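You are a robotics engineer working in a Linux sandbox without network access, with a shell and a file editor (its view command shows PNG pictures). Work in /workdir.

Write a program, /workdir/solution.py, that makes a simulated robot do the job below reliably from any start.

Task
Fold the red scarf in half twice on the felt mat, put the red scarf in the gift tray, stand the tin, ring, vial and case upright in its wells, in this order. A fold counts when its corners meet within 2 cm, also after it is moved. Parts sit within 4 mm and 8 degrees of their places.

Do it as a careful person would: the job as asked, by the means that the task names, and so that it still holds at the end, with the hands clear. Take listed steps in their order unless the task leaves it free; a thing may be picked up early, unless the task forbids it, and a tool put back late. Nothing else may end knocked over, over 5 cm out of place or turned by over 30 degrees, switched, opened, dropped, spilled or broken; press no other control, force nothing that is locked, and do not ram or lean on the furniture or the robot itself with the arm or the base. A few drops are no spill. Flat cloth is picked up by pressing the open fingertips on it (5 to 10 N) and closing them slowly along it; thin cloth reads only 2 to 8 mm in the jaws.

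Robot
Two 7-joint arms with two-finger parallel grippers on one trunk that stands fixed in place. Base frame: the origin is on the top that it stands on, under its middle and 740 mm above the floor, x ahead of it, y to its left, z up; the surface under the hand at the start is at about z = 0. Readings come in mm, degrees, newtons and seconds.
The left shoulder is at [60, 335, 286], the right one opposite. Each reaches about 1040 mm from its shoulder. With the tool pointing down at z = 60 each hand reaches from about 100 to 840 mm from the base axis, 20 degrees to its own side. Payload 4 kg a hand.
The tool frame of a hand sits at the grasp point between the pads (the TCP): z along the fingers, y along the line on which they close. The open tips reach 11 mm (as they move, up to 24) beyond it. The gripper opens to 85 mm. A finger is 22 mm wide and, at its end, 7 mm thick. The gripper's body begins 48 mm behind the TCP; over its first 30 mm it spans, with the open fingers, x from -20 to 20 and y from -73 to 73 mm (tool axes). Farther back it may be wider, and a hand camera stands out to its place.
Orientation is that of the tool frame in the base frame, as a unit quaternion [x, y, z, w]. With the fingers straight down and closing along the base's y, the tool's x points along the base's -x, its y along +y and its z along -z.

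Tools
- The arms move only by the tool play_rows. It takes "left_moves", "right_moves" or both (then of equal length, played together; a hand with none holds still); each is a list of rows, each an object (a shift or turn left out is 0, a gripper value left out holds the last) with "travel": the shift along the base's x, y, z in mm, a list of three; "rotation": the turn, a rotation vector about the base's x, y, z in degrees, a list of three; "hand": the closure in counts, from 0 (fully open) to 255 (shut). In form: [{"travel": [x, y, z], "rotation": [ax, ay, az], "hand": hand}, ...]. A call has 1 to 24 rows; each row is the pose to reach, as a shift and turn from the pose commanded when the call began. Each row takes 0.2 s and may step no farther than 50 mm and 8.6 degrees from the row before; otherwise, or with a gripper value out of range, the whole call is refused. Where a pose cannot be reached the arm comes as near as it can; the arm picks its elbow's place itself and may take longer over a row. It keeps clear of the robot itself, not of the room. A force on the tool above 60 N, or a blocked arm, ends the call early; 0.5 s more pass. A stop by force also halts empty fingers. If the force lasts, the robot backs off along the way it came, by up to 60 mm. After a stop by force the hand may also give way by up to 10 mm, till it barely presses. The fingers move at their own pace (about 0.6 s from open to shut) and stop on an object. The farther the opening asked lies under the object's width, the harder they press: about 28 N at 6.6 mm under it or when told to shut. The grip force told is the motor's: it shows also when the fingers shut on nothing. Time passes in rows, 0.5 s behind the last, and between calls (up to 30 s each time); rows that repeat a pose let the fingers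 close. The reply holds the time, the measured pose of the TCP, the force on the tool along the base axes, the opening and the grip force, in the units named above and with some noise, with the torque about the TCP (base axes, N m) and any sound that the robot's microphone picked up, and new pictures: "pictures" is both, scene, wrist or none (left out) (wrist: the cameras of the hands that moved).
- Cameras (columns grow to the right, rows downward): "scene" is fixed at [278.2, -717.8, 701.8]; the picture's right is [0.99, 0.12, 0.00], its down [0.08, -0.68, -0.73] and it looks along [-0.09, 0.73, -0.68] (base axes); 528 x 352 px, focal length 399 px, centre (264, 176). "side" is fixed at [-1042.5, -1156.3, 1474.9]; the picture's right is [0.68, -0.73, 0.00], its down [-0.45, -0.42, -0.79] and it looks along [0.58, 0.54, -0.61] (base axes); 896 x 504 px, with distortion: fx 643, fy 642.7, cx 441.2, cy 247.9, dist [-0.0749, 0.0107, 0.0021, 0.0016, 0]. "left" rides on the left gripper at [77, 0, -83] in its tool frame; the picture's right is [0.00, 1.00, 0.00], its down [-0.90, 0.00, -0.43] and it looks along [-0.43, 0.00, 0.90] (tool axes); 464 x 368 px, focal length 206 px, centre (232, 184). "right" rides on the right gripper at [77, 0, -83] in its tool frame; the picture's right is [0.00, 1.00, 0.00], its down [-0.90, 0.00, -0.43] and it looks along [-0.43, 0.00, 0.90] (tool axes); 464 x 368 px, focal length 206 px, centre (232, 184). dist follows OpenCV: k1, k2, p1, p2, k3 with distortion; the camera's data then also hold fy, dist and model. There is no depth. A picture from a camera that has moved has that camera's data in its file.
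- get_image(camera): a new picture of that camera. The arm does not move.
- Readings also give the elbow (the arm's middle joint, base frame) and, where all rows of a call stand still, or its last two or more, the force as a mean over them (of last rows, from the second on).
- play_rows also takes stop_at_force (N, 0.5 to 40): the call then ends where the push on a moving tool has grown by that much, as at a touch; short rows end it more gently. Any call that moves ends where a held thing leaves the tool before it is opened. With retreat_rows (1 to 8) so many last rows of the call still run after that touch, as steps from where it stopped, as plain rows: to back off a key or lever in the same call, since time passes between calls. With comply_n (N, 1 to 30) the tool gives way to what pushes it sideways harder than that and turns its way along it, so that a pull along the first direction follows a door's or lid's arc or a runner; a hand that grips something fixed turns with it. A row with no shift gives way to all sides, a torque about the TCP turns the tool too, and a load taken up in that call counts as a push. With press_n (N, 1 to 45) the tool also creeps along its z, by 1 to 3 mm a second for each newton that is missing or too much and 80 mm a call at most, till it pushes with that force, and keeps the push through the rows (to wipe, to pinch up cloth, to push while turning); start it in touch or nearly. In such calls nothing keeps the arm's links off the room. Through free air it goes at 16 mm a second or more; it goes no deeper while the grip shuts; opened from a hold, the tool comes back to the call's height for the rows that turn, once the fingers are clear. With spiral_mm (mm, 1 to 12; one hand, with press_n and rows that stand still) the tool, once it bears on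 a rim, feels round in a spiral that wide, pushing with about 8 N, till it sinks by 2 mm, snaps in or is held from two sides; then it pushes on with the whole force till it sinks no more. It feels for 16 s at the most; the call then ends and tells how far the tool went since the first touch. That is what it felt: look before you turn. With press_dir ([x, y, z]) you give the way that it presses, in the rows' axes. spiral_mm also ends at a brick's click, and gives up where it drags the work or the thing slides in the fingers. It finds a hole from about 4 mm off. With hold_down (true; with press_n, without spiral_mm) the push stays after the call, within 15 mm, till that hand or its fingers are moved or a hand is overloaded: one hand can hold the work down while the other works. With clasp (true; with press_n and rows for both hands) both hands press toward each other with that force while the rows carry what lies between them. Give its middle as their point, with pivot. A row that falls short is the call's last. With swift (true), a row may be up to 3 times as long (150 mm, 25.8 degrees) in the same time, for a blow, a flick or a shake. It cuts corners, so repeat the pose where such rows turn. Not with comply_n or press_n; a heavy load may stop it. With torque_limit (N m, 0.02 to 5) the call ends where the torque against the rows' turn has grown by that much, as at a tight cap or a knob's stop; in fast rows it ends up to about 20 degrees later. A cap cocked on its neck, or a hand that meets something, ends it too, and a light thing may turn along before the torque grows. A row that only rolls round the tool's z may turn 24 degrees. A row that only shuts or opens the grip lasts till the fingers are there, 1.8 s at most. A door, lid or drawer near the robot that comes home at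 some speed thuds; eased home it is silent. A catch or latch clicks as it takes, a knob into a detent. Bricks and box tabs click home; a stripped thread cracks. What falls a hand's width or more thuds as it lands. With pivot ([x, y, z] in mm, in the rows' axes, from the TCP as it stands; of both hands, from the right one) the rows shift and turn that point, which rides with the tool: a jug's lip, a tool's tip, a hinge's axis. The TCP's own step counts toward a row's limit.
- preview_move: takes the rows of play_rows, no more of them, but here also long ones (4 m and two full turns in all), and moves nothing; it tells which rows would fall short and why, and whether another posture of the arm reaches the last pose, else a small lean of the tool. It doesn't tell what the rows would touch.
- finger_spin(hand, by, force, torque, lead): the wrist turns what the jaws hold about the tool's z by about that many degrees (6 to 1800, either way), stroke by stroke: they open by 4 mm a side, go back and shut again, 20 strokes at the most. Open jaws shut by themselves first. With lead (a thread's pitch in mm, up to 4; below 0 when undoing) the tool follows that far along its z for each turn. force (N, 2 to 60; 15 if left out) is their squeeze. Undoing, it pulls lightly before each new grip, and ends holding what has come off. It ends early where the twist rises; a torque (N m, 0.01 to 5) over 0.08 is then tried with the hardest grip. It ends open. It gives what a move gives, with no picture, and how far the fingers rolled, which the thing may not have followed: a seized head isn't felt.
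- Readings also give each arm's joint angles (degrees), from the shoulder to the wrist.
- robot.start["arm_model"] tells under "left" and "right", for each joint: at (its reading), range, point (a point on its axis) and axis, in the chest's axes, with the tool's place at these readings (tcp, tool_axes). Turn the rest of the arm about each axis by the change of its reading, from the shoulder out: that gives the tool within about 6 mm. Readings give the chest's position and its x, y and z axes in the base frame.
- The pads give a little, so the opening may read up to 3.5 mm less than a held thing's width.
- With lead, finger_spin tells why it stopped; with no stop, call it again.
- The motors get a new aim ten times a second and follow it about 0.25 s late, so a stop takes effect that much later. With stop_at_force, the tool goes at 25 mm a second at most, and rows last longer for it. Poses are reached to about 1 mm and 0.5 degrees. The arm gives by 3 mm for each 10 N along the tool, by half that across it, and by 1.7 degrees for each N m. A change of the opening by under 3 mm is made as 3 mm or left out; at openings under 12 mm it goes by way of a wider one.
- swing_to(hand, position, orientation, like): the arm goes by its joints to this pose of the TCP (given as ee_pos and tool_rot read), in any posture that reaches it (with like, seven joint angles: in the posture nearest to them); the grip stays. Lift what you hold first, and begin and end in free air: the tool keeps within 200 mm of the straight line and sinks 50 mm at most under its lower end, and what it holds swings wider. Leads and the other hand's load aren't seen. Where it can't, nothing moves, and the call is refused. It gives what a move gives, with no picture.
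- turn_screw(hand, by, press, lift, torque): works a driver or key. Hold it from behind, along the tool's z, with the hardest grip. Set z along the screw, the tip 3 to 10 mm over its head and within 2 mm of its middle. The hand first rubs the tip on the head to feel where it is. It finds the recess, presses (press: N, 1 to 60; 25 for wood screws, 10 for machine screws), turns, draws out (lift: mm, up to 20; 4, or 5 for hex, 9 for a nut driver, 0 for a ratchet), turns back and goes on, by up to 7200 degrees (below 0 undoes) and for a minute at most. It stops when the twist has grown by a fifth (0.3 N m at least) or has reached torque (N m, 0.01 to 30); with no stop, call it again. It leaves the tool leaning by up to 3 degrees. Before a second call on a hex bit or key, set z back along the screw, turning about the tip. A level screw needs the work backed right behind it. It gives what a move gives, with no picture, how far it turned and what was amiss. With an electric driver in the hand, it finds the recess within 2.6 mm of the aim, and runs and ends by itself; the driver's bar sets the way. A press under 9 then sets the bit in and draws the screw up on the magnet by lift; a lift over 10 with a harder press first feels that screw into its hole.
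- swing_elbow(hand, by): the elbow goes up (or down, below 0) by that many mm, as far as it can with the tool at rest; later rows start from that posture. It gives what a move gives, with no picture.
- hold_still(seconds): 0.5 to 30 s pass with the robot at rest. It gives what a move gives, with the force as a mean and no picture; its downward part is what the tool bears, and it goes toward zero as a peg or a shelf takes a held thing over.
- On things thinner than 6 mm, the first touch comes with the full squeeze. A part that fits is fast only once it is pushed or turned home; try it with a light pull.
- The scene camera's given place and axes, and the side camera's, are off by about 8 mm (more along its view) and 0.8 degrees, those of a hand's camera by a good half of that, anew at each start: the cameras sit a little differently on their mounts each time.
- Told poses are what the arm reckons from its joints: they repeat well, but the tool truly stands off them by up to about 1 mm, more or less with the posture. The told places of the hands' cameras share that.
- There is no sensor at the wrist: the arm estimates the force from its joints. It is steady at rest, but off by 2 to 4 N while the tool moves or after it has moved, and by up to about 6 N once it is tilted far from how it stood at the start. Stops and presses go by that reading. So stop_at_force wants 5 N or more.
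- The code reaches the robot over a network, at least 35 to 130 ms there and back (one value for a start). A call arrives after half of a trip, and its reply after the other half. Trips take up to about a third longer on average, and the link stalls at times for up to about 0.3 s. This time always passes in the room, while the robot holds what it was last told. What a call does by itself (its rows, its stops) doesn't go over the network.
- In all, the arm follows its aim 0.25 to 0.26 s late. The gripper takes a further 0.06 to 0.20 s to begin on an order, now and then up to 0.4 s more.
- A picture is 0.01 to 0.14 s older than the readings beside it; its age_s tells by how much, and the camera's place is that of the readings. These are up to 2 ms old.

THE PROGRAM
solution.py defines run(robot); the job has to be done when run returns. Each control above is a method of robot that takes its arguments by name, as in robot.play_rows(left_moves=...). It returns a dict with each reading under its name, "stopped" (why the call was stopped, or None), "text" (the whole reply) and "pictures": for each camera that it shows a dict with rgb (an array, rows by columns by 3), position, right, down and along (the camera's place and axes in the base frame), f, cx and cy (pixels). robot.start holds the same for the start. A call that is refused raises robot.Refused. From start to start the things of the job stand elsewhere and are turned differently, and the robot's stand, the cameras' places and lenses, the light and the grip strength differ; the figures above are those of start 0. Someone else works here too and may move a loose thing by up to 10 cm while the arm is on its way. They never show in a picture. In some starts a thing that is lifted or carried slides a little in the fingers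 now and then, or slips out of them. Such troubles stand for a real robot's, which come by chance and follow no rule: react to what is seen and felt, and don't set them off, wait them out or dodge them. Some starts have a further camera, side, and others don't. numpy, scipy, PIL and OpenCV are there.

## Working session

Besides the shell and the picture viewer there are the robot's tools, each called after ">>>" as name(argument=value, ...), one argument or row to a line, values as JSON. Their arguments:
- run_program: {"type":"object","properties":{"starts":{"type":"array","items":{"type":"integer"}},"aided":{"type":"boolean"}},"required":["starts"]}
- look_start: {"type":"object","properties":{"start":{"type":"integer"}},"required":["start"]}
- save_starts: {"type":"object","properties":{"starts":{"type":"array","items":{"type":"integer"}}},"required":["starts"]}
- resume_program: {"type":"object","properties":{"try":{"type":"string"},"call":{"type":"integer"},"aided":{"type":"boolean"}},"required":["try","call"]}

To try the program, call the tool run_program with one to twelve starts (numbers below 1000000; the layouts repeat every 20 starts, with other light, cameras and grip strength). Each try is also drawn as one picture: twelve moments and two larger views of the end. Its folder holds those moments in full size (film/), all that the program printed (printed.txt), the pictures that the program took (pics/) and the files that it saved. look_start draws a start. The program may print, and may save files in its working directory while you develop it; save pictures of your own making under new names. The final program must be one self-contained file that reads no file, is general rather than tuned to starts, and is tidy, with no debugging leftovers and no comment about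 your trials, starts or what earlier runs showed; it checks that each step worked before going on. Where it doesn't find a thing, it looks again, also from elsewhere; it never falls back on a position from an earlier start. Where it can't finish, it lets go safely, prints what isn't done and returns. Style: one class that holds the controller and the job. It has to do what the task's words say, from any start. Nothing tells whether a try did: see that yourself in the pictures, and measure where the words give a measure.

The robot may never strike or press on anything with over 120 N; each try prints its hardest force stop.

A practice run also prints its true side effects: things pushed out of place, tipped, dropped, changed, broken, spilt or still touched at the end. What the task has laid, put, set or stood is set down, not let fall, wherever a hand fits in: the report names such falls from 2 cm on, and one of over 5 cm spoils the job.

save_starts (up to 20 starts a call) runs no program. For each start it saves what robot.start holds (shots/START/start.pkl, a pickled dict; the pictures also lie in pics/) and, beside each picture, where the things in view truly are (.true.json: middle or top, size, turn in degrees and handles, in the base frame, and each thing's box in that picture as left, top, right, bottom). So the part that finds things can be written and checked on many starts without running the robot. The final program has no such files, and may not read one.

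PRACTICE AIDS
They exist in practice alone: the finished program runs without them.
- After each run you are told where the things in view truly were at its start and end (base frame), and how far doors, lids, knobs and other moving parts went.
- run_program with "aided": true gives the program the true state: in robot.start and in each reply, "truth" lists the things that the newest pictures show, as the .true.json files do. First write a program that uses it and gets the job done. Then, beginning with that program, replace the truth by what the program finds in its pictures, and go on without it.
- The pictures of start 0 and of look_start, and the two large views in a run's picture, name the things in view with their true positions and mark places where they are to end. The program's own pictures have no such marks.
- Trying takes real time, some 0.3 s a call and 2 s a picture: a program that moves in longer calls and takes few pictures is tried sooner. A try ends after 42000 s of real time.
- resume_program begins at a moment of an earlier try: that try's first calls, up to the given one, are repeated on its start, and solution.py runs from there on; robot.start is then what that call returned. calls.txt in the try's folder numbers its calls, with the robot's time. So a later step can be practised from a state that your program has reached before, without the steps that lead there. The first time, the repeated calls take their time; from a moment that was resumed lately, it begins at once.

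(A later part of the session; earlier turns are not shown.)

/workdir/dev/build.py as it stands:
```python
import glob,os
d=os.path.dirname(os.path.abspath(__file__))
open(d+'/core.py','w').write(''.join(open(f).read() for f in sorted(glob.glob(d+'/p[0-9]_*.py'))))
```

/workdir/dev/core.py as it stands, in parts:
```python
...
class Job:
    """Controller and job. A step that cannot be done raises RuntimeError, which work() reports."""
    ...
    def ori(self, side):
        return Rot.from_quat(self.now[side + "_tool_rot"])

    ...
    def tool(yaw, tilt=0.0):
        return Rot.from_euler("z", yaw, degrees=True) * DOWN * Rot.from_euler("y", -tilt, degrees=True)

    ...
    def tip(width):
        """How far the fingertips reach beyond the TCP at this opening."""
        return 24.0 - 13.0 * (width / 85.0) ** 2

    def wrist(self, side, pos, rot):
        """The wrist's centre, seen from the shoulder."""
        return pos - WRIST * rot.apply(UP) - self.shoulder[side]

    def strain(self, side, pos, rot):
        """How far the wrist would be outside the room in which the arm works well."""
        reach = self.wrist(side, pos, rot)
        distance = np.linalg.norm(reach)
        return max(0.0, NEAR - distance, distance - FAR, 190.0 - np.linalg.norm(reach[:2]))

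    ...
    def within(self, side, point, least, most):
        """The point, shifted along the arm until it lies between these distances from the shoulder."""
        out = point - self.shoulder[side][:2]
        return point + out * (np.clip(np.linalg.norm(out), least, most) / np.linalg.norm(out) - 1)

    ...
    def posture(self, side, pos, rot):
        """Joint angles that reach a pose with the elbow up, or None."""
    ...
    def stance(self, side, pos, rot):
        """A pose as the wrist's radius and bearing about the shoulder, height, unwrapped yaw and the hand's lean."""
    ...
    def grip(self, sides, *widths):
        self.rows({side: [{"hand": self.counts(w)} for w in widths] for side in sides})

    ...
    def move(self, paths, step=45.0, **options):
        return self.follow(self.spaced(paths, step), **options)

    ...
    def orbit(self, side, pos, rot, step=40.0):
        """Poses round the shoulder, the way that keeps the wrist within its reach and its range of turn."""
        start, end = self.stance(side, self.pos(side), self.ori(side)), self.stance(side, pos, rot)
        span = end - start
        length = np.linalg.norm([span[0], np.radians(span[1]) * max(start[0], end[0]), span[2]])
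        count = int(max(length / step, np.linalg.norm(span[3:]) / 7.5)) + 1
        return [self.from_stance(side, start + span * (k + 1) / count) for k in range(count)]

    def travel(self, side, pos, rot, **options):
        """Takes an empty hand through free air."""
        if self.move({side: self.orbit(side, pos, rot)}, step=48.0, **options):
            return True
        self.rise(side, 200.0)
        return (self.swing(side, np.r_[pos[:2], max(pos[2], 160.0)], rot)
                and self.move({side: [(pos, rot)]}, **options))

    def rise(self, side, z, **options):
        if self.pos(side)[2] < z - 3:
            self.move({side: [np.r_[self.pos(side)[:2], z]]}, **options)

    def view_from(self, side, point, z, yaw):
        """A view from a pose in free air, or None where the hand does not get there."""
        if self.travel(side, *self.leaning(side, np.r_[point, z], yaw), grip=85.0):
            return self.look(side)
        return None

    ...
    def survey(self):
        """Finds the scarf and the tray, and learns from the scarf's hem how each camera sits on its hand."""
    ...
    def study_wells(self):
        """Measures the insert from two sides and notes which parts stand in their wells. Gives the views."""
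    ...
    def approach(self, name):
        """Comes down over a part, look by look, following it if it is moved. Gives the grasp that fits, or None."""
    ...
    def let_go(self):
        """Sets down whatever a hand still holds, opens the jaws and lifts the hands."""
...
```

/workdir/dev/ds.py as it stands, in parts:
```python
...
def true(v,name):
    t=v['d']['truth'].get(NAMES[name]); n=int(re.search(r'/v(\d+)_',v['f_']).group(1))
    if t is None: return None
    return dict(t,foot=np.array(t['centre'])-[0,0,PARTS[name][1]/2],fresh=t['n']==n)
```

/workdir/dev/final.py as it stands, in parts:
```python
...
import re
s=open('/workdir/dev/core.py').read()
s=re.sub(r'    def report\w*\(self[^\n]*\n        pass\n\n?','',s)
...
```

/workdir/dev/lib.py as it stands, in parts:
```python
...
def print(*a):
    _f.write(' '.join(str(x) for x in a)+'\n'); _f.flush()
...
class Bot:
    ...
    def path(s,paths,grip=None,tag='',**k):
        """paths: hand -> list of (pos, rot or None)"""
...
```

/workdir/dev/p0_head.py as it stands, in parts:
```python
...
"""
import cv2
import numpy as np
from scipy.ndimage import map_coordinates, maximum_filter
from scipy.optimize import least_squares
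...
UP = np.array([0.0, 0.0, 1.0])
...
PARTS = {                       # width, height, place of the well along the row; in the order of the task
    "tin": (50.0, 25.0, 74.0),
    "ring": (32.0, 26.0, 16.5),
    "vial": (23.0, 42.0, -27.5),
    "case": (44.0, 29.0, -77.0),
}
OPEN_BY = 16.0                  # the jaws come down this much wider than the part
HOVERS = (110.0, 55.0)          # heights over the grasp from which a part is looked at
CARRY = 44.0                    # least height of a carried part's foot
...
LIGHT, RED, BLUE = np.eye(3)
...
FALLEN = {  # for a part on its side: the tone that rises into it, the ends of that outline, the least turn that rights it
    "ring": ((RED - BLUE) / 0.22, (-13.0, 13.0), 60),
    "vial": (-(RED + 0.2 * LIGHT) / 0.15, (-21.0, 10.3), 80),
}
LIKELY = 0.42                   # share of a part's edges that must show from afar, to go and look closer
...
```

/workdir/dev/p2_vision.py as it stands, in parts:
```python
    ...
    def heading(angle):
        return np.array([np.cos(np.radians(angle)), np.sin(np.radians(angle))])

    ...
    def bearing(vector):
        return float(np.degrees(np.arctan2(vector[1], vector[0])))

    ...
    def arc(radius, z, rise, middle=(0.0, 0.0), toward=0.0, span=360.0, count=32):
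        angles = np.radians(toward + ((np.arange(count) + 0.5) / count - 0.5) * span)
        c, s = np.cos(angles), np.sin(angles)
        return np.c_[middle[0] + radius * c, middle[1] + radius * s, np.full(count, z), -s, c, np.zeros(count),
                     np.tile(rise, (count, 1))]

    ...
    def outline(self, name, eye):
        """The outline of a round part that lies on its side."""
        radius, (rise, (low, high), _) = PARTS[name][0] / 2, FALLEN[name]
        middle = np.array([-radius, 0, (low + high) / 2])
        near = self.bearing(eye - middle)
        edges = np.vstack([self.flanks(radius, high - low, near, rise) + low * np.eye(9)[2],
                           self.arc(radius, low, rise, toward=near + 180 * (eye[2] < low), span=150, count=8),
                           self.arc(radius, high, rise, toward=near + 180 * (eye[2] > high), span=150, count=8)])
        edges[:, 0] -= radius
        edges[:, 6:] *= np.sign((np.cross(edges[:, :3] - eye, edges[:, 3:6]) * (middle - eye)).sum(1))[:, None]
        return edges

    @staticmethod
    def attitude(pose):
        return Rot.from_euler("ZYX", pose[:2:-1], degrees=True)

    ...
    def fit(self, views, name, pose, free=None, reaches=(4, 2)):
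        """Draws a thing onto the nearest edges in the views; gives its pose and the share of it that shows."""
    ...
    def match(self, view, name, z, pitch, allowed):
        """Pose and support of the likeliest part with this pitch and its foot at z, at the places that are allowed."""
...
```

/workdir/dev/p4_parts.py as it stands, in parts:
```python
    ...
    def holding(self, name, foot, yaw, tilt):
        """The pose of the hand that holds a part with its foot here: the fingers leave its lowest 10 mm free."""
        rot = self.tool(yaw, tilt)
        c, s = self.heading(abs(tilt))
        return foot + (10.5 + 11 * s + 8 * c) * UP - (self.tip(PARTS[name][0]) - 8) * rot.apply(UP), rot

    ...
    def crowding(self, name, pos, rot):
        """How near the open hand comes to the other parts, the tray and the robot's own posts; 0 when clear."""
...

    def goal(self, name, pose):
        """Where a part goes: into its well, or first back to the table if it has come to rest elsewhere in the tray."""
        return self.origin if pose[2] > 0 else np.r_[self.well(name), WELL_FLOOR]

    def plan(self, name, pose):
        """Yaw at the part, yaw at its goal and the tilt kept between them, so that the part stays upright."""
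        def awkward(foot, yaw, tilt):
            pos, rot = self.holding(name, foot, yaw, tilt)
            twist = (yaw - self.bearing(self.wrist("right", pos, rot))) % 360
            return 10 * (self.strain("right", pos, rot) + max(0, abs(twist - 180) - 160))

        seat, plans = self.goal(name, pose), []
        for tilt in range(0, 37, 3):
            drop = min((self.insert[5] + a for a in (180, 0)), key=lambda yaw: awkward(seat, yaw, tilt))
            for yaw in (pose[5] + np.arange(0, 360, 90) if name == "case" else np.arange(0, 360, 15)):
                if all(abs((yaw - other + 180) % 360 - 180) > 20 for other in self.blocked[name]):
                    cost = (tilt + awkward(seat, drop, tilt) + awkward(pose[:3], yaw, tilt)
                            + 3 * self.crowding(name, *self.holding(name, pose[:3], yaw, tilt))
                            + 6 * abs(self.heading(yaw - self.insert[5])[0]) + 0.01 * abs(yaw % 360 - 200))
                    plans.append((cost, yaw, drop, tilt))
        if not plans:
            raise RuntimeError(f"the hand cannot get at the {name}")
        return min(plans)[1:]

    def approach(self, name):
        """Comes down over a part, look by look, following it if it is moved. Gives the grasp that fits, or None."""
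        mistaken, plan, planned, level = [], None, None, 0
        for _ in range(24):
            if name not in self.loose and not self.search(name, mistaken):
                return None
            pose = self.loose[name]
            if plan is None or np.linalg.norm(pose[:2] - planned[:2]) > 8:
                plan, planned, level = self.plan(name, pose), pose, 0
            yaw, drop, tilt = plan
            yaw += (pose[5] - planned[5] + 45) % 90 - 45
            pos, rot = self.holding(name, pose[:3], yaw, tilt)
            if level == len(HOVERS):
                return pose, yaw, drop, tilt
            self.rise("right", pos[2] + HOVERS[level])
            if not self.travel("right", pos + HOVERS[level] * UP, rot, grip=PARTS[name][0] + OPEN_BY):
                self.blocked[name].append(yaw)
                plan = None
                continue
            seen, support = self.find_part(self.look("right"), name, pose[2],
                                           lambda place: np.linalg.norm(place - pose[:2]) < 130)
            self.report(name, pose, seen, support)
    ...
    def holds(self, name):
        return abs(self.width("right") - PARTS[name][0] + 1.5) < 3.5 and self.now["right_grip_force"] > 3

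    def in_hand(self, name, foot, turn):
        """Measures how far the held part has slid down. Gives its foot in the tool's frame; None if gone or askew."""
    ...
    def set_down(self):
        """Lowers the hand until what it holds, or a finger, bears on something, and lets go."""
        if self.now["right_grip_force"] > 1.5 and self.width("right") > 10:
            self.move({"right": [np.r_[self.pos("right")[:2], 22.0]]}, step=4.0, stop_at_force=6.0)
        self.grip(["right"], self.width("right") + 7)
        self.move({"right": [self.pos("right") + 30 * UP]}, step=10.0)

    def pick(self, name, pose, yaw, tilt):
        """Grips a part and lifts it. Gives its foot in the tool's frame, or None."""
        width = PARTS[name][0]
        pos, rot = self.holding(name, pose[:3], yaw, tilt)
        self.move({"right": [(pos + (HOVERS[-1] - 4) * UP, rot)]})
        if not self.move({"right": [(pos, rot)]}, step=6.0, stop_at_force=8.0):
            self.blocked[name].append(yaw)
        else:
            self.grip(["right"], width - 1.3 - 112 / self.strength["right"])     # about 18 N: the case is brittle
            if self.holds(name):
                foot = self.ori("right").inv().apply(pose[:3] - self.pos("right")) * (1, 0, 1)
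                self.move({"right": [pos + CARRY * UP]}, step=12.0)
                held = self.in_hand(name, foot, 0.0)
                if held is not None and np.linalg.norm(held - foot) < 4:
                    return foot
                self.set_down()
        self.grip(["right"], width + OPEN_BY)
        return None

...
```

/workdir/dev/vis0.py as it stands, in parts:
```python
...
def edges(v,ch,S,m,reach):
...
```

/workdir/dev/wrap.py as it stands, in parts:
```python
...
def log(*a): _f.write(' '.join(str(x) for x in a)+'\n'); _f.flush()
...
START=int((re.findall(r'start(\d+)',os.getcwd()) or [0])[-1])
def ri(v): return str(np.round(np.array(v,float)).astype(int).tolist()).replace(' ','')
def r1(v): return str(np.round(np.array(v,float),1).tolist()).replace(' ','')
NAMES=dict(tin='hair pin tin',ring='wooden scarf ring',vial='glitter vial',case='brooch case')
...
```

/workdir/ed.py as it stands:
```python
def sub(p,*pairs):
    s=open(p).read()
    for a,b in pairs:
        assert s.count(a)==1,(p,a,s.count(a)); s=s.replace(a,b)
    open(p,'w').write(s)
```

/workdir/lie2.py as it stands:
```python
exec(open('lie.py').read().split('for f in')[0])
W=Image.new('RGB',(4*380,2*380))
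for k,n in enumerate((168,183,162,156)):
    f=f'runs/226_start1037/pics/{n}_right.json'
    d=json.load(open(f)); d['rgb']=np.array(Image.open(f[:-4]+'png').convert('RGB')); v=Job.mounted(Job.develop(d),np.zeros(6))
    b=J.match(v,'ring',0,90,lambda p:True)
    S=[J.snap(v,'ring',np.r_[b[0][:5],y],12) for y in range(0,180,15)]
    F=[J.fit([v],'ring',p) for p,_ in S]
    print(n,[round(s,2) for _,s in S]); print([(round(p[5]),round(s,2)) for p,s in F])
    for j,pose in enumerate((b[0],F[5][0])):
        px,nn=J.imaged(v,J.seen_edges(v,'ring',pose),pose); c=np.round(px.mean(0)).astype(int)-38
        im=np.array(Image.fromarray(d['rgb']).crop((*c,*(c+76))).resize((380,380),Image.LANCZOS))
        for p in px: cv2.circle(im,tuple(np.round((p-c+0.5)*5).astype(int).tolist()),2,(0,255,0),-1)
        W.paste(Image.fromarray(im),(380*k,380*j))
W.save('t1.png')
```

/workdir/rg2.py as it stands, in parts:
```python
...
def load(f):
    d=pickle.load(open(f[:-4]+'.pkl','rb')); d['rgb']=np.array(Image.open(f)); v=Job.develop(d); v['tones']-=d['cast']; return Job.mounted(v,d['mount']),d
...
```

View /workdir/t1.png

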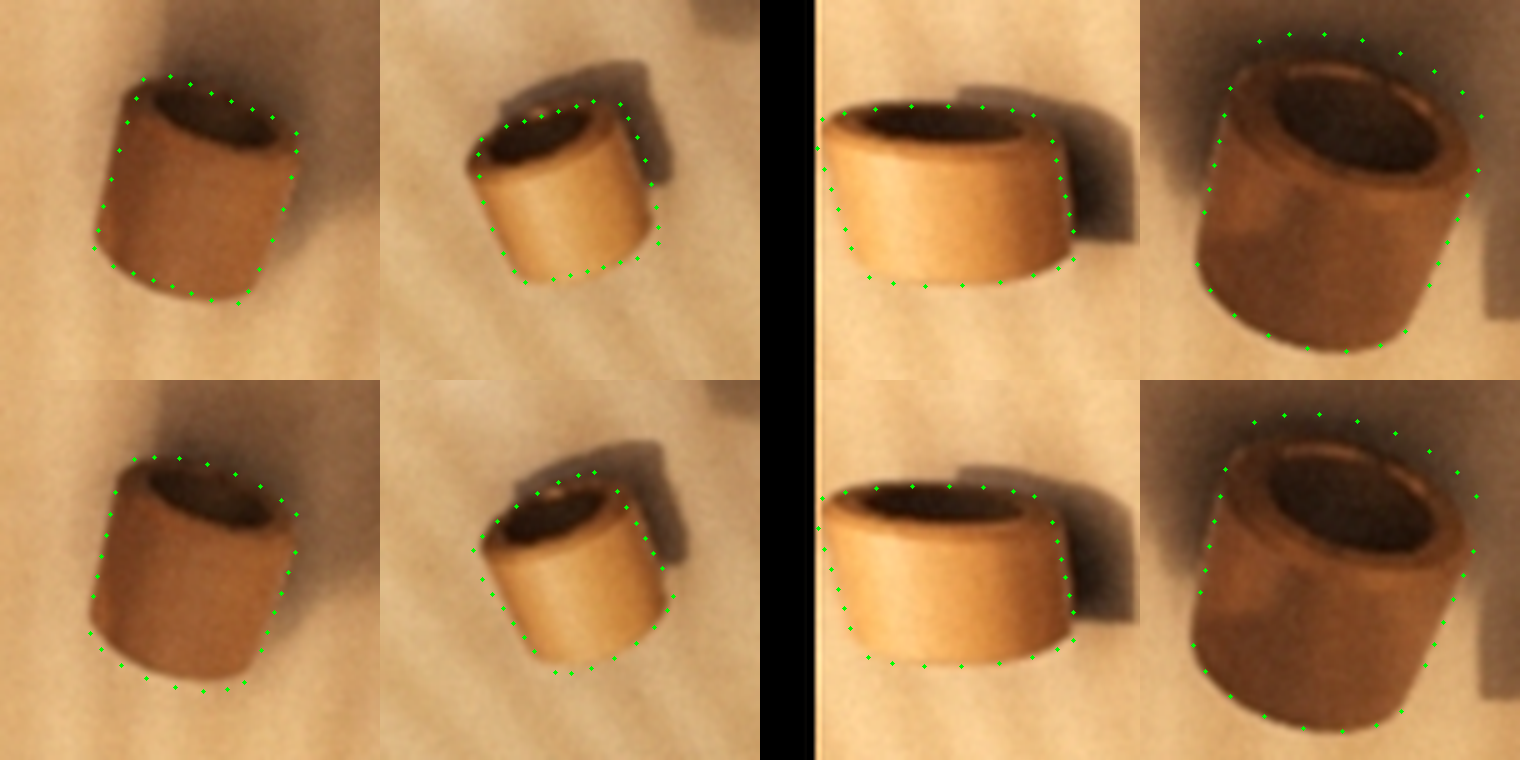

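```bash
cd /workdir && python3 - <<'E'
import sys
sys.path[:0]=['/workdir','/workdir/dev']
from ed import sub
sub('dev/p0_head.py',("(-13.0, 13.0), 60)","(-11.5, 11.5), 60)"))
sub('dev/p2_vision.py',
("""        edges[:, 0] -= radius
        edges[:, 6:] *= np.sign((np.cross(edges[:, :3] - eye, edges[:, 3:6]) * (middle - eye)).sum(1))[:, None]
        return edges
""","""        edges[:, 0] -= radius
        edges[:, 6:] *= np.sign((np.cross(edges[:, :3] - eye, edges[:, 3:6]) * (middle - eye)).sum(1))[:, None]
        if name == "ring" and abs(eye[2]) > 13 + 0.15 * abs(eye[0]):        # its dark bore shows
            end = np.sign(eye[2])
            return np.vstack([edges, self.arc(10.55, 13.0 * end, end * LIGHT / 0.3, middle, count=16)])
        return edges
"""))
sub('dev/p4_parts.py',
('''        """Yaw at the part, yaw at its goal and the tilt kept between them, so that the part stays upright."""
        def awkward(foot, yaw, tilt):
            pos, rot = self.holding(name, foot, yaw, tilt)
            twist = (yaw - self.bearing(self.wrist("right", pos, rot))) % 360
            return 10 * (self.strain("right", pos, rot) + max(0, abs(twist - 180) - 160))
''','''        """Yaw at the part, yaw at its goal and the tilt kept between them, so that the part stays upright."""
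        def awkward(foot, yaw, tilt):
            return self.awkward(*self.holding(name, foot, yaw, tilt), yaw)
'''),
('''    def goal(self, name, pose):
''','''    def awkward(self, pos, rot, yaw):
        """How far a pose of the right hand lies outside its wrist's reach and range of turn; 0 when within."""
        twist = (yaw - self.bearing(self.wrist("right", pos, rot))) % 360
        return 10 * (self.strain("right", pos, rot) + max(0, abs(twist - 180) - 160))

    def goal(self, name, pose):
'''),
("""            pose = self.loose[name]
            if plan is None or""","""            pose = self.loose[name]
            if pose[4]:
                if not self.stand_up(name, pose):
                    mistaken.append(self.loose.pop(name)[:2])
                plan = None
                continue
            if plan is None or"""),
('''    def pick(self, name, pose, yaw, tilt):
        """Grips a part and lifts it. Gives its foot in the tool's frame, or None."""
        width = PARTS[name][0]
        pos, rot = self.holding(name, pose[:3], yaw, tilt)
        self.move({"right": [(pos + (HOVERS[-1] - 4) * UP, rot)]})
        if not self.move({"right": [(pos, rot)]}, step=6.0, stop_at_force=8.0):
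            self.blocked[name].append(yaw)
        else:
            self.grip(["right"], width - 1.3 - 112 / self.strength["right"])     # about 18 N: the case is brittle
            if self.holds(name):
''','''    def close_on(self, name):
        self.grip(["right"], PARTS[name][0] - 1.3 - 112 / self.strength["right"])     # about 18 N: the case is brittle
        return self.holds(name)

    def plan_turn(self, name, pose):
        """The hand's poses at a part that lies on its side, and where it has turned that part upright."""
        def hold(z, yaw, tilt):
            rot = self.tool(yaw, tilt)
            pos = np.r_[pose[:2], z] - (self.tip(width) - 5) * rot.apply(UP)
            return self.awkward(pos, rot, yaw) + 3 * self.crowding(name, pos, rot) + tilt ** 2 / 100, (pos, rot)

        width, height, _ = PARTS[name]
        tilts, plans = range(-55, 31, 5), []
        drops = {tilt: min((hold(height / 2 + 3, yaw, tilt) for yaw in range(0, 360, 20)), key=lambda found: found[0])
                 for tilt in tilts}
        for top in pose[5] + np.array([0, 180] if name == "ring" else [0]):
            toppled = self.heading(top) @ (pose[:2] - self.gripped[name]) > 0       # the ring's ends look alike
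            for way, yaw in ((-1, top + 180), (1, top)):
                for tilt in tilts:
                    cost, grasp = hold(width / 2 + 2, yaw, tilt)
                    plans += [(cost + drops[after][0] - 0.5 * way * (after - tilt) - 40 * toppled, grasp, drops[after][1])
                              for after in tilts if FALLEN[name][2] <= way * (after - tilt) <= 90]
        return min(plans, key=lambda plan: plan[0])[1:]

    def stand_up(self, name, pose):
        """Turns a part that seems to lie on its side back onto its foot. Tells whether there was one."""
        self.rise("right", 130.0)
        above = self.within("right", pose[:2], 170, 640)
        outward = self.bearing(above - self.shoulder["right"][:2])
        views = list(filter(None, (self.view_from("right", above, 110.0, outward + yaw) for yaw in (225, 135))))
        found = [self.match(view, name, 0.0, 90, lambda place: np.linalg.norm(place - pose[:2]) < 60) for view in views]
        pose, support = max((self.fit(views, name, seen + [0, 0, 0, 0, 0, turn]) for seen, clear in found if clear > LIKELY
                             for turn in (0, 90, 180, 270)), key=lambda fitted: fitted[1], default=(pose, 0.0))
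        self.report_fallen(name, pose, support)
        if support < 0.6:
            return False
        (pos, rot), (place, upright) = self.plan_turn(name, pose)
        if (self.travel("right", pos + 70 * UP, rot, grip=PARTS[name][0] + OPEN_BY)
                and self.move({"right": [(pos, rot)]}, step=6.0, stop_at_force=8.0) and self.close_on(name)):
            self.move({"right": [pos + 36 * UP]}, step=12.0)
            self.move({"right": self.orbit("right", place + 36 * UP, upright, 20.0)})
        self.set_down()
        self.loose[name] = np.r_[pose[:2], np.zeros(4)]
        return True

    def report_fallen(self, *args):
        pass

    def pick(self, name, pose, yaw, tilt):
        """Grips a part and lifts it. Gives its foot in the tool's frame, or None."""
        width = PARTS[name][0]
        pos, rot = self.holding(name, pose[:3], yaw, tilt)
        self.move({"right": [(pos + (HOVERS[-1] - 4) * UP, rot)]})
        self.gripped[name] = pose[:2]
        if not self.move({"right": [(pos, rot)]}, step=6.0, stop_at_force=8.0):
            self.blocked[name].append(yaw)
        else:
            if self.close_on(name):
'''))
E
python3 - <<'E'
import sys
sys.path[:0]=['/workdir','/workdir/dev']
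from ed import sub
sub('/workdir/dev/p4_parts.py',('''        width = PARTS[name][0]
        pos, rot = self.holding(name, pose[:3], yaw, tilt)
        self.move({"right": [(pos + (HOVERS[-1] - 4) * UP, rot)]})
''','''        pos, rot = self.holding(name, pose[:3], yaw, tilt)
        self.move({"right": [(pos + (HOVERS[-1] - 4) * UP, rot)]})
'''),('''        else:
            if self.close_on(name):
                foot = self.ori("right").inv().apply(pose[:3] - self.pos("right")) * (1, 0, 1)
                self.move({"right": [pos + CARRY * UP]}, step=12.0)
                held = self.in_hand(name, foot, 0.0)
                if held is not None and np.linalg.norm(held - foot) < 4:
                    return foot
                self.set_down()
        self.grip(["right"], width + OPEN_BY)
''','''        elif self.close_on(name):
            foot = self.ori("right").inv().apply(pose[:3] - self.pos("right")) * (1, 0, 1)
            self.move({"right": [pos + CARRY * UP]}, step=12.0)
            held = self.in_hand(name, foot, 0.0)
            if held is not None and np.linalg.norm(held - foot) < 4:
                return foot
            self.set_down()
        self.grip(["right"], PARTS[name][0] + OPEN_BY)
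'''))
E
python3 dev/build.py; python3 lie2.py | grep -v float64; cat dev/final.py; python3 - <<'E'
import json
for x in json.load(open('/workdir/shots/0/pics/000_right.true.json')) if __import__('os').path.exists('/workdir/shots/0/pics/000_right.true.json') else []: print(x)
E
python3 -c "
import pickle,glob
d=pickle.load(open(sorted(glob.glob('/workdir/runs/206_start160/v*approach*.pkl'))[-1],'rb'))
for k in ('glitter vial','wooden scarf ring'): print(d['truth'][k])"
```

```text
[(-2, 0.53), (17, 0.42), (27, 0.36), (59, 0.47), (74, 0.93), (76, 0.92), (76, 0.92), (89, 0.6), (128, 0.38), (144, 0.48), (151, 0.64), (158, 0.62)]
[(-11, 0.55), (20, 0.49), (34, 0.43), (69, 0.89), (75, 0.92), (75, 0.92), (75, 0.91), (83, 0.74), (121, 0.45), (140, 0.42), (165, 0.52), (166, 0.52)]
[(-1, 0.42), (21, 0.37), (32, 0.37), (71, 0.88), (75, 0.87), (75, 0.87), (76, 0.87), (91, 0.47), (126, 0.32), (132, 0.41), (147, 0.46), (155, 0.45)]
[(-3, 0.41), (22, 0.27), (29, 0.25), (54, 0.39), (75, 0.8), (75, 0.81), (75, 0.86), (100, 0.37), (113, 0.37), (131, 0.32), (154, 0.46), (160, 0.41)]
"""Builds solution.py from core.py without the logging hooks."""
import re
s=open('/workdir/dev/core.py').read()
s=re.sub(r'    def report\w*\(self[^\n]*\n        pass\n\n?','',s)
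s=re.sub(r' *self\.report\w*\([^\n]*\n','',s)
s=re.sub(r'\n\n\n+(    [^ ])',r'\n\n\1',s)
assert 'report(' not in s and 'report_' not in s
open('/workdir/solution.py','w').write(s); compile(s,'solution.py','exec')
print(len(s.split('\n')),'lines; long:',[i+1 for i,l in enumerate(s.split('\n')) if len(l)>120])
time_s
things
{'name': 'glitter vial', 'centre': [265.0, -188.0, 29.0], 'size': [23.0, 23.0, 42.0], 'yaw': -116.0, 'tilt': 0, 'foot_top_z': [8.0, 50.0], 'n': 318}
{'name': 'wooden scarf ring', 'centre': [309.0, -188.0, 21.0], 'size': [32.0, 32.0, 26.0], 'yaw': -16.0, 'tilt': 0, 'foot_top_z': [8.0, 34.0], 'n': 318}
```

```bash
cd /workdir && cat > dev/exp33.py <<'E'
from wrap import *
class T(W):
    top={}
    def topple(s,name):
        pose,yaw,drop,tilt=s.approach(name); foot=s.pick(name,pose,yaw,tilt)
        if foot is None: return
        after=tilt-(62 if name=='ring' else 60); after=max(after,-60)
        opts=[]
        for y in range(0,360,20):
            rot=s.tool(y,after); pos=np.r_[pose[:2],24.]-(s.tip(PARTS[name][0])-8)*rot.apply(UP)
            opts.append((s.awkward(pos,rot,y)+3*s.crowding(name,pos,rot),y,pos,rot))
        best=min(o[0] for o in opts); opts=[o for o in opts if o[0]<best+10]
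        _,y,pos,rot=opts[np.random.default_rng(START+len(name)).integers(len(opts))]
        s.move({'right':s.orbit('right',pos+30*UP,rot,20.)}); s.set_down()
        s.top[name]=y; log('R toppled',name,ri(pose[:2]),'top',y,'rotated',tilt-after,s.truth[NAMES[name]])
    def report_fallen(s,name,pose,support):
        log('R fallen',name,r1(pose[[0,1,5]]),round(support,2),'true',s.truth[NAMES[name]]['centre'],s.truth[NAMES[name]]['yaw'],s.truth[NAMES[name]]['tilt'],'top',s.top.get(name))
    def plan_turn(s,name,pose):
        t=s.truth[NAMES[name]]
        if FIX and name=='vial' and name in s.top:
            pose=pose.copy(); pose[:2]=t['centre'][:2]
            if s.heading(pose[5]-s.top[name])[0]<0: pose[5]+=180
        r=super().plan_turn(name,pose); log('R turn',name,*[ri(s.stance('right',*p)) for p in r],[round(s.strain('right',*p)) for p in r],[round(s.crowding(name,*p)) for p in r]); return r
    def stand_up(s,name,pose):
        r=super().stand_up(name,pose); log('R stood',name,r,s.truth[NAMES[name]]['centre'],s.truth[NAMES[name]]['tilt']); return r
    def test(s):
        try:
            s.survey(); s.study_wells()
            for name in ('ring','vial'):
                s.topple(name)
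                g=s.approach(name); t=s.truth[NAMES[name]]
                log('R result',name,g and ri(g[0][:2]),t['centre'],t['tilt'])
        except (RuntimeError,s.robot.Refused) as e: s.let_go(); print(e)
FIX=True
E
cat > solution.py <<'E'
import sys; sys.path.insert(0,'/workdir/dev')
from exp33 import *
def run(robot): T(robot).test()
E
python3 - <<'E'
import sys,pickle,glob,time
sys.path[:0]=['/workdir/dev']
from core import *
class R: start=pickle.load(open(glob.glob('/workdir/shots/*/start.pkl')[0],'rb'))
J=Job(R); J.insert=np.array([293,-185,0,0,0,0.]); J.gripped={'ring':np.array([109,-187.]),'vial':np.array([109,-187.])}
for name,p in (('ring',[116,-163,0,0,90,75]),('ring',[116,-163,0,0,90,165]),('vial',[400,-300,0,0,90,165]),('vial',[400,-300,0,0,90,20]),('vial',[400,-300,0,0,90,90])):
    t=time.time(); r=J.plan_turn(name,np.array(p,float)); print(name,p[5],*[np.round(J.stance('right',*q)) for q in r],[round(J.strain('right',*q)) for q in r],[round(J.crowding(name,*q)) for q in r],[np.round(J.posture('right',*q)) for q in r],round(time.time()-t,2))
E
```

```text
ring 75 [339.  73.  33. 255.   0. -30.] [275.  37.  31. 360.   0.  30.] [0, 0] [0, 0] [array([ 73.,  40.,   0., 127.,   1.,  43.,   1.]), array([ 30.,  40., -10., 139., -26.,  29., 167.])] 0.05
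ring 165 [265.  27.  32. 345.   0.  35.] [283.  49.  32. 200.  -0. -25.] [0, 0] [0, 0] [array([ 17.,  43., -12., 141., -34.,  28., 171.]), array([ 44.,  37.,  -6., 137., -17.,  29., -13.])] 0.05AttributeError: 'NoneType' object has no attribute 'rint'

The above exception was the direct cause of the following exception:

Traceback (most recent call last):
  File "<stdin>", line 7, in <module>
TypeError: loop of ufunc does not support argument 0 of type NoneType which has no callable rint method
```

```bash
cd /workdir && cat > pt.py <<'E'
import sys,pickle,glob,time
sys.path[:0]=['/workdir/dev']
from core import *
class R: start=pickle.load(open(glob.glob('/workdir/shots/*/start.pkl')[0],'rb'))
J=Job(R); J.insert=np.array([293,-185,0,0,0,0.]); J.gripped={'ring':np.array([109,-187.]),'vial':np.array([109,-187.])}
print(J.model['right']['range'].tolist())
ri=lambda q: None if q is None else np.round(q).astype(int).tolist()
for name,xy in (('vial',(400,-300)),('vial',(116,-163)),('vial',(590,-300)),('ring',(250,-300))):
  for h in range(0,360,45):
    r=J.plan_turn(name,np.array([*xy,0,0,90,h],float)); print(name,xy,h,*[ri(J.stance('right',*q)[[0,1,3,5]]) for q in r],[round(J.strain('right',*q)) for q in r],[round(J.crowding(name,*q)) for q in r],[ri(J.posture('right',*q)) for q in r])
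E
python3 pt.py
```

```text
[[-175.0, 175.0], [-126.0, 126.0], [-175.0, 175.0], [2.0, 145.0], [-175.0, 175.0], [-117.0, 117.0], [-175.0, 175.0]]
vial (400, -300) 0 [504, 3, 180, -30] [565, 20, 40, 50] [0, 0] [0, 0] [[3, 50, 0, 95, -2, 65, -2], [21, 62, 3, 80, 13, 86, -166]]
vial (400, -300) 45 [478, 18, 225, -30] [565, 20, 40, 50] [0, 0] [0, 0] [[20, 48, 3, 100, 13, 59, 18], [21, 62, 3, 80, 13, 86, -166]]
vial (400, -300) 90 [391, 30, 270, -30] [565, 20, 40, 50] [0, 0] [0, 0] [[37, 43, 10, 118, 32, 39, 34], [21, 62, 3, 80, 13, 86, -166]]
vial (400, -300) 135 [267, 33, 315, -30] [565, 20, 40, 50] [0, 0] [0, 0] [[67, 49, 49, 142, 43, -8, 60], [21, 62, 3, 80, 13, 86, -166]]
vial (400, -300) 180 [204, 9, 360, -25] [542, 29, 60, 55] [53, 0] [0, 0] [None, [32, 63, 5, 85, 22, 82, -161]]
vial (400, -300) 225 [251, -16, 45, -25] [542, 29, 60, 55] [5, 0] [0, 0] [[-45, 45, -41, 142, -25, -13, -93], [32, 63, 5, 85, 22, 82, -161]]
vial (400, -300) 270 [365, -21, 90, -30] [565, 20, 40, 50] [0, 0] [0, 0] [[-32, 43, -14, 122, -37, 32, -35], [21, 62, 3, 80, 13, 86, -166]]
vial (400, -300) 315 [463, -11, 135, -30] [565, 20, 40, 50] [0, 0] [0, 0] [[-13, 48, -4, 103, -17, 56, -22], [21, 62, 3, 80, 13, 86, -166]]
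vial (116, -163) 0 [276, 37, 180, -30] [349, 29, 360, 50] [0, 0] [0, 0] [[30, 40, -10, 139, -26, 28, -13], [24, 52, -5, 125, -23, 52, 173]]
vial (116, -163) 45 [331, 59, 225, -30] [349, 29, 360, 50] [0, 0] [0, 0] [[57, 41, -3, 129, -8, 40, -6], [24, 52, -5, 125, -23, 52, 173]]
vial (116, -163) 90 [335, 80, 270, -30] [349, 29, 360, 50] [0, 0] [0, 0] [[81, 41, 2, 128, 6, 41, 5], [24, 52, -5, 125, -23, 52, 173]]
vial (116, -163) 135 [365, 109, 135, 50] [276, 37, 180, -30] [0, 0] [0, 0] [[113, 53, 5, 122, 21, 53, -173], [30, 38, -9, 139, -26, 31, -13]]
vial (116, -163) 180 [257, 139, 180, 50] [276, 37, 180, -30] [0, 0] [0, 0] [[155, 57, 20, 142, 34, 27, -174], [30, 38, -9, 139, -26, 31, -13]]
vial (116, -163) 225 [135, -171, -135, 55] [256, 41, 180, -25] [98, 0] [0, 0] [None, [33, 35, -10, 142, -26, 25, -16]]
vial (116, -163) 270 [115, -61, 270, 55] [256, 41, 180, -25] [115, 0] [5, 0] [None, [33, 35, -10, 142, -26, 25, -16]]
vial (116, -163) 315 [246, -5, 315, 55] [256, 41, 180, -25] [0, 0] [5, 0] [[-23, 64, -22, 141, -31, 25, 174], [33, 35, -10, 142, -26, 25, -16]]
vial (590, -300) 0 [694, 2, 180, -30] [700, 21, 60, 50] [0, 0] [0, 0] [[3, 73, 1, 39, -2, 99, -2], [22, 79, 6, 35, 25, 105, -141]]
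vial (590, -300) 45 [662, 13, 225, -30] [700, 21, 60, 50] [0, 0] [0, 0] [[14, 67, 3, 52, 13, 87, 29], [22, 79, 6, 35, 25, 105, -141]]
vial (590, -300) 90 [564, 20, 270, -30] [700, 21, 60, 50] [0, 0] [0, 0] [[24, 55, 7, 81, 27, 57, 54], [22, 79, 6, 35, 25, 105, -141]]
vial (590, -300) 135 [439, 19, 315, -30] [700, 21, 60, 50] [0, 0] [0, 0] [[36, 48, 25, 109, 35, 16, 82], [22, 79, 6, 35, 25, 105, -141]]
vial (590, -300) 180 [281, 6, 180, 50] [377, -4, 20, -30] [0, 0] [0, 0] [[12, 54, 8, 137, -1, -61, -9], [-19, 43, -21, 120, -10, -8, -143]]
vial (590, -300) 225 [423, -12, 45, -30] [700, 21, 60, 50] [0, 0] [0, 0] [[-31, 49, -28, 111, -31, 9, -91], [22, 79, 6, 35, 25, 105, -141]]
vial (590, -300) 270 [546, -14, 90, -30] [700, 21, 60, 50] [0, 0] [0, 0] [[-19, 54, -8, 85, -29, 52, -56], [22, 79, 6, 35, 25, 105, -141]]
vial (590, -300) 315 [651, -8, 135, -30] [700, 21, 60, 50] [0, 0] [0, 0] [[-9, 66, -3, 56, -16, 83, -33], [22, 79, 6, 35, 25, 105, -141]]
ring (250, -300) 0 [354, 5, 180, -30] [321, 32, 60, 30] [0, 0] [0, 0] [[4, 41, -1, 125, -3, 45, -2], [36, 40, 5, 131, 18, 38, -168]]
ring (250, -300) 45 [338, 25, 225, -30] [321, 32, 60, 30] [0, 0] [0, 0] [[28, 40, 3, 128, 12, 41, 9], [36, 40, 5, 131, 18, 38, -168]]
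ring (250, -300) 90 [261, -43, 270, 40] [274, -19, 120, -25] [0, 0] [0, 0] [[-56, 47, -16, 141, -41, 27, 174], [-27, 37, -10, 139, -25, 26, -18]]
ring (250, -300) 135 [317, -16, 135, -30] [321, 32, 60, 30] [0, 0] [0, 0] [[-20, 40, -6, 131, -18, 37, -13], [36, 40, 5, 131, 18, 38, -168]]
ring (250, -300) 180 [354, 5, 180, -30] [321, 32, 60, 30] [0, 0] [0, 0] [[4, 41, -1, 125, -3, 45, -2], [36, 40, 5, 131, 18, 38, -168]]
ring (250, -300) 225 [338, 25, 225, -30] [321, 32, 60, 30] [0, 0] [0, 0] [[28, 40, 3, 128, 12, 41, 9], [36, 40, 5, 131, 18, 38, -168]]
ring (250, -300) 270 [261, -43, 270, 40] [274, -19, 120, -25] [0, 0] [0, 0] [[-56, 47, -16, 141, -41, 27, 174], [-27, 37, -10, 139, -25, 26, -18]]
ring (250, -300) 315 [317, -16, 135, -30] [321, 32, 60, 30] [0, 0] [0, 0] [[-20, 40, -6, 131, -18, 37, -13], [36, 40, 5, 131, 18, 38, -168]]
```

```bash
cd /workdir && python3 - <<'E'
import sys,re
sys.path[:0]=['/workdir','/workdir/dev']
from ed import sub
s=open('dev/p4_parts.py').read()
a=s.index('    def plan_turn'); b=s.index('    def stand_up')
s=s[:a]+'''    def plan_turn(self, name, pose):
        """The hand's poses at a part that lies on its side, and where it has turned that part upright."""
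        width, holds, plans = PARTS[name][0], {}, []
        for turn, tilt in product(range(0, 360, 20), range(-55, 31, 5)):
            rot = self.tool(pose[5] + turn, tilt)
            pos = np.r_[pose[:2], width / 2 + 2] - (self.tip(width) - 5) * rot.apply(UP)
            cost = self.awkward(pos, rot, pose[5] + turn) + 3 * self.crowding(name, pos, rot) + tilt ** 2 / 100
            holds[turn, tilt] = cost, self.stance("right", pos, rot)[3], (pos, rot)
        for top in (0, 180) if name == "ring" else (0,):        # the ring's ends look alike; it falls top first
            likely = self.heading(pose[5] + top) @ (pose[:2] - self.gripped[name]) > 0
            for ((turn, tilt), first), ((_, after), last) in product(holds.items(), repeat=2):
                raised = {0: after - tilt, 180: tilt - after}.get(abs(turn - top), 0)
                if FALLEN[name][2] <= raised <= 90:
                    cost = first[0] + last[0] + 0.3 * abs(last[1] - first[1]) - 0.5 * raised - 40 * likely
                    plans.append((cost, first[2], last[2]))
        return min(plans, key=lambda plan: plan[0])[1:]

'''+s[b:]
s=s.replace('''[pos + 36 * UP]}, step=12.0)
            self.move({"right": self.orbit("right", place + 36 * UP''','''[pos + CARRY * UP]}, step=12.0)
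            self.move({"right": self.orbit("right", place + CARRY * UP''')
open('dev/p4_parts.py','w').write(s)
sub('dev/p0_head.py',('"""\nimport cv2\n','"""\nfrom itertools import product\n\nimport cv2\n'))
E
python3 dev/build.py; time python3 pt.py | cut -c1-90 | sed -n '2,9p;26,33p'
```

```text
vial (400, -300) 0 [504, 3, 180, -30] [285, -41, 240, 50] [0, 0] [0, 0] [[3, 50, 0, 95, -2
vial (400, -300) 45 [557, 22, 45, 50] [295, -24, 65, -30] [0, 0] [0, 0] [[24, 63, 4, 82, 1
vial (400, -300) 90 [391, 30, 270, -30] [405, -33, 270, 50] [0, 0] [0, 0] [[37, 43, 10, 11
vial (400, -300) 135 [264, 52, 135, 50] [463, -11, 135, -30] [0, 0] [0, 0] [[93, 75, 60, 1
vial (400, -300) 180 [204, 9, 360, -25] [563, -15, 320, 55] [53, 0] [0, 0] [None, [-17, 66
vial (400, -300) 225 [251, -16, 45, -25] [573, 23, 45, 55] [5, 0] [0, 5] [[-45, 45, -41, 1
vial (400, -300) 270 [405, -33, 270, 50] [391, 30, 270, -30] [0, 0] [0, 0] [[-42, 55, -12,
vial (400, -300) 315 [538, -16, 315, 50] [267, 33, 315, -30] [0, 0] [0, 0] [[-18, 61, -3, 
ring (250, -300) 0 [329, 5, 180, -25] [255, 75, 120, 50] [0, 0] [0, 0] [[4, 38, -1, 129, -
ring (250, -300) 45 [314, 24, 225, -25] [262, -50, 265, 45] [0, 0] [0, 0] [[26, 37, 4, 132
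ring (250, -300) 90 [261, -43, 270, 40] [271, 46, 270, -30] [0, 0] [0, 0] [[-56, 47, -16, 
ring (250, -300) 135 [295, -13, 135, -25] [256, 69, 115, 45] [0, 0] [0, 0] [[-18, 37, -6, 
ring (250, -300) 180 [329, 5, 180, -25] [255, 75, 120, 50] [0, 0] [0, 0] [[4, 38, -1, 129,
ring (250, -300) 225 [314, 24, 225, -25] [262, -50, 265, 45] [0, 0] [0, 0] [[26, 37, 4, 13
ring (250, -300) 270 [261, -43, 270, 40] [271, 46, 270, -30] [0, 0] [0, 0] [[-56, 47, -16,
ring (250, -300) 315 [295, -13, 135, -25] [256, 69, 115, 45] [0, 0] [0, 0] [[-18, 37, -6, 
real	0m4.970s
user	0m5.046s
sys	0m0.104s
```

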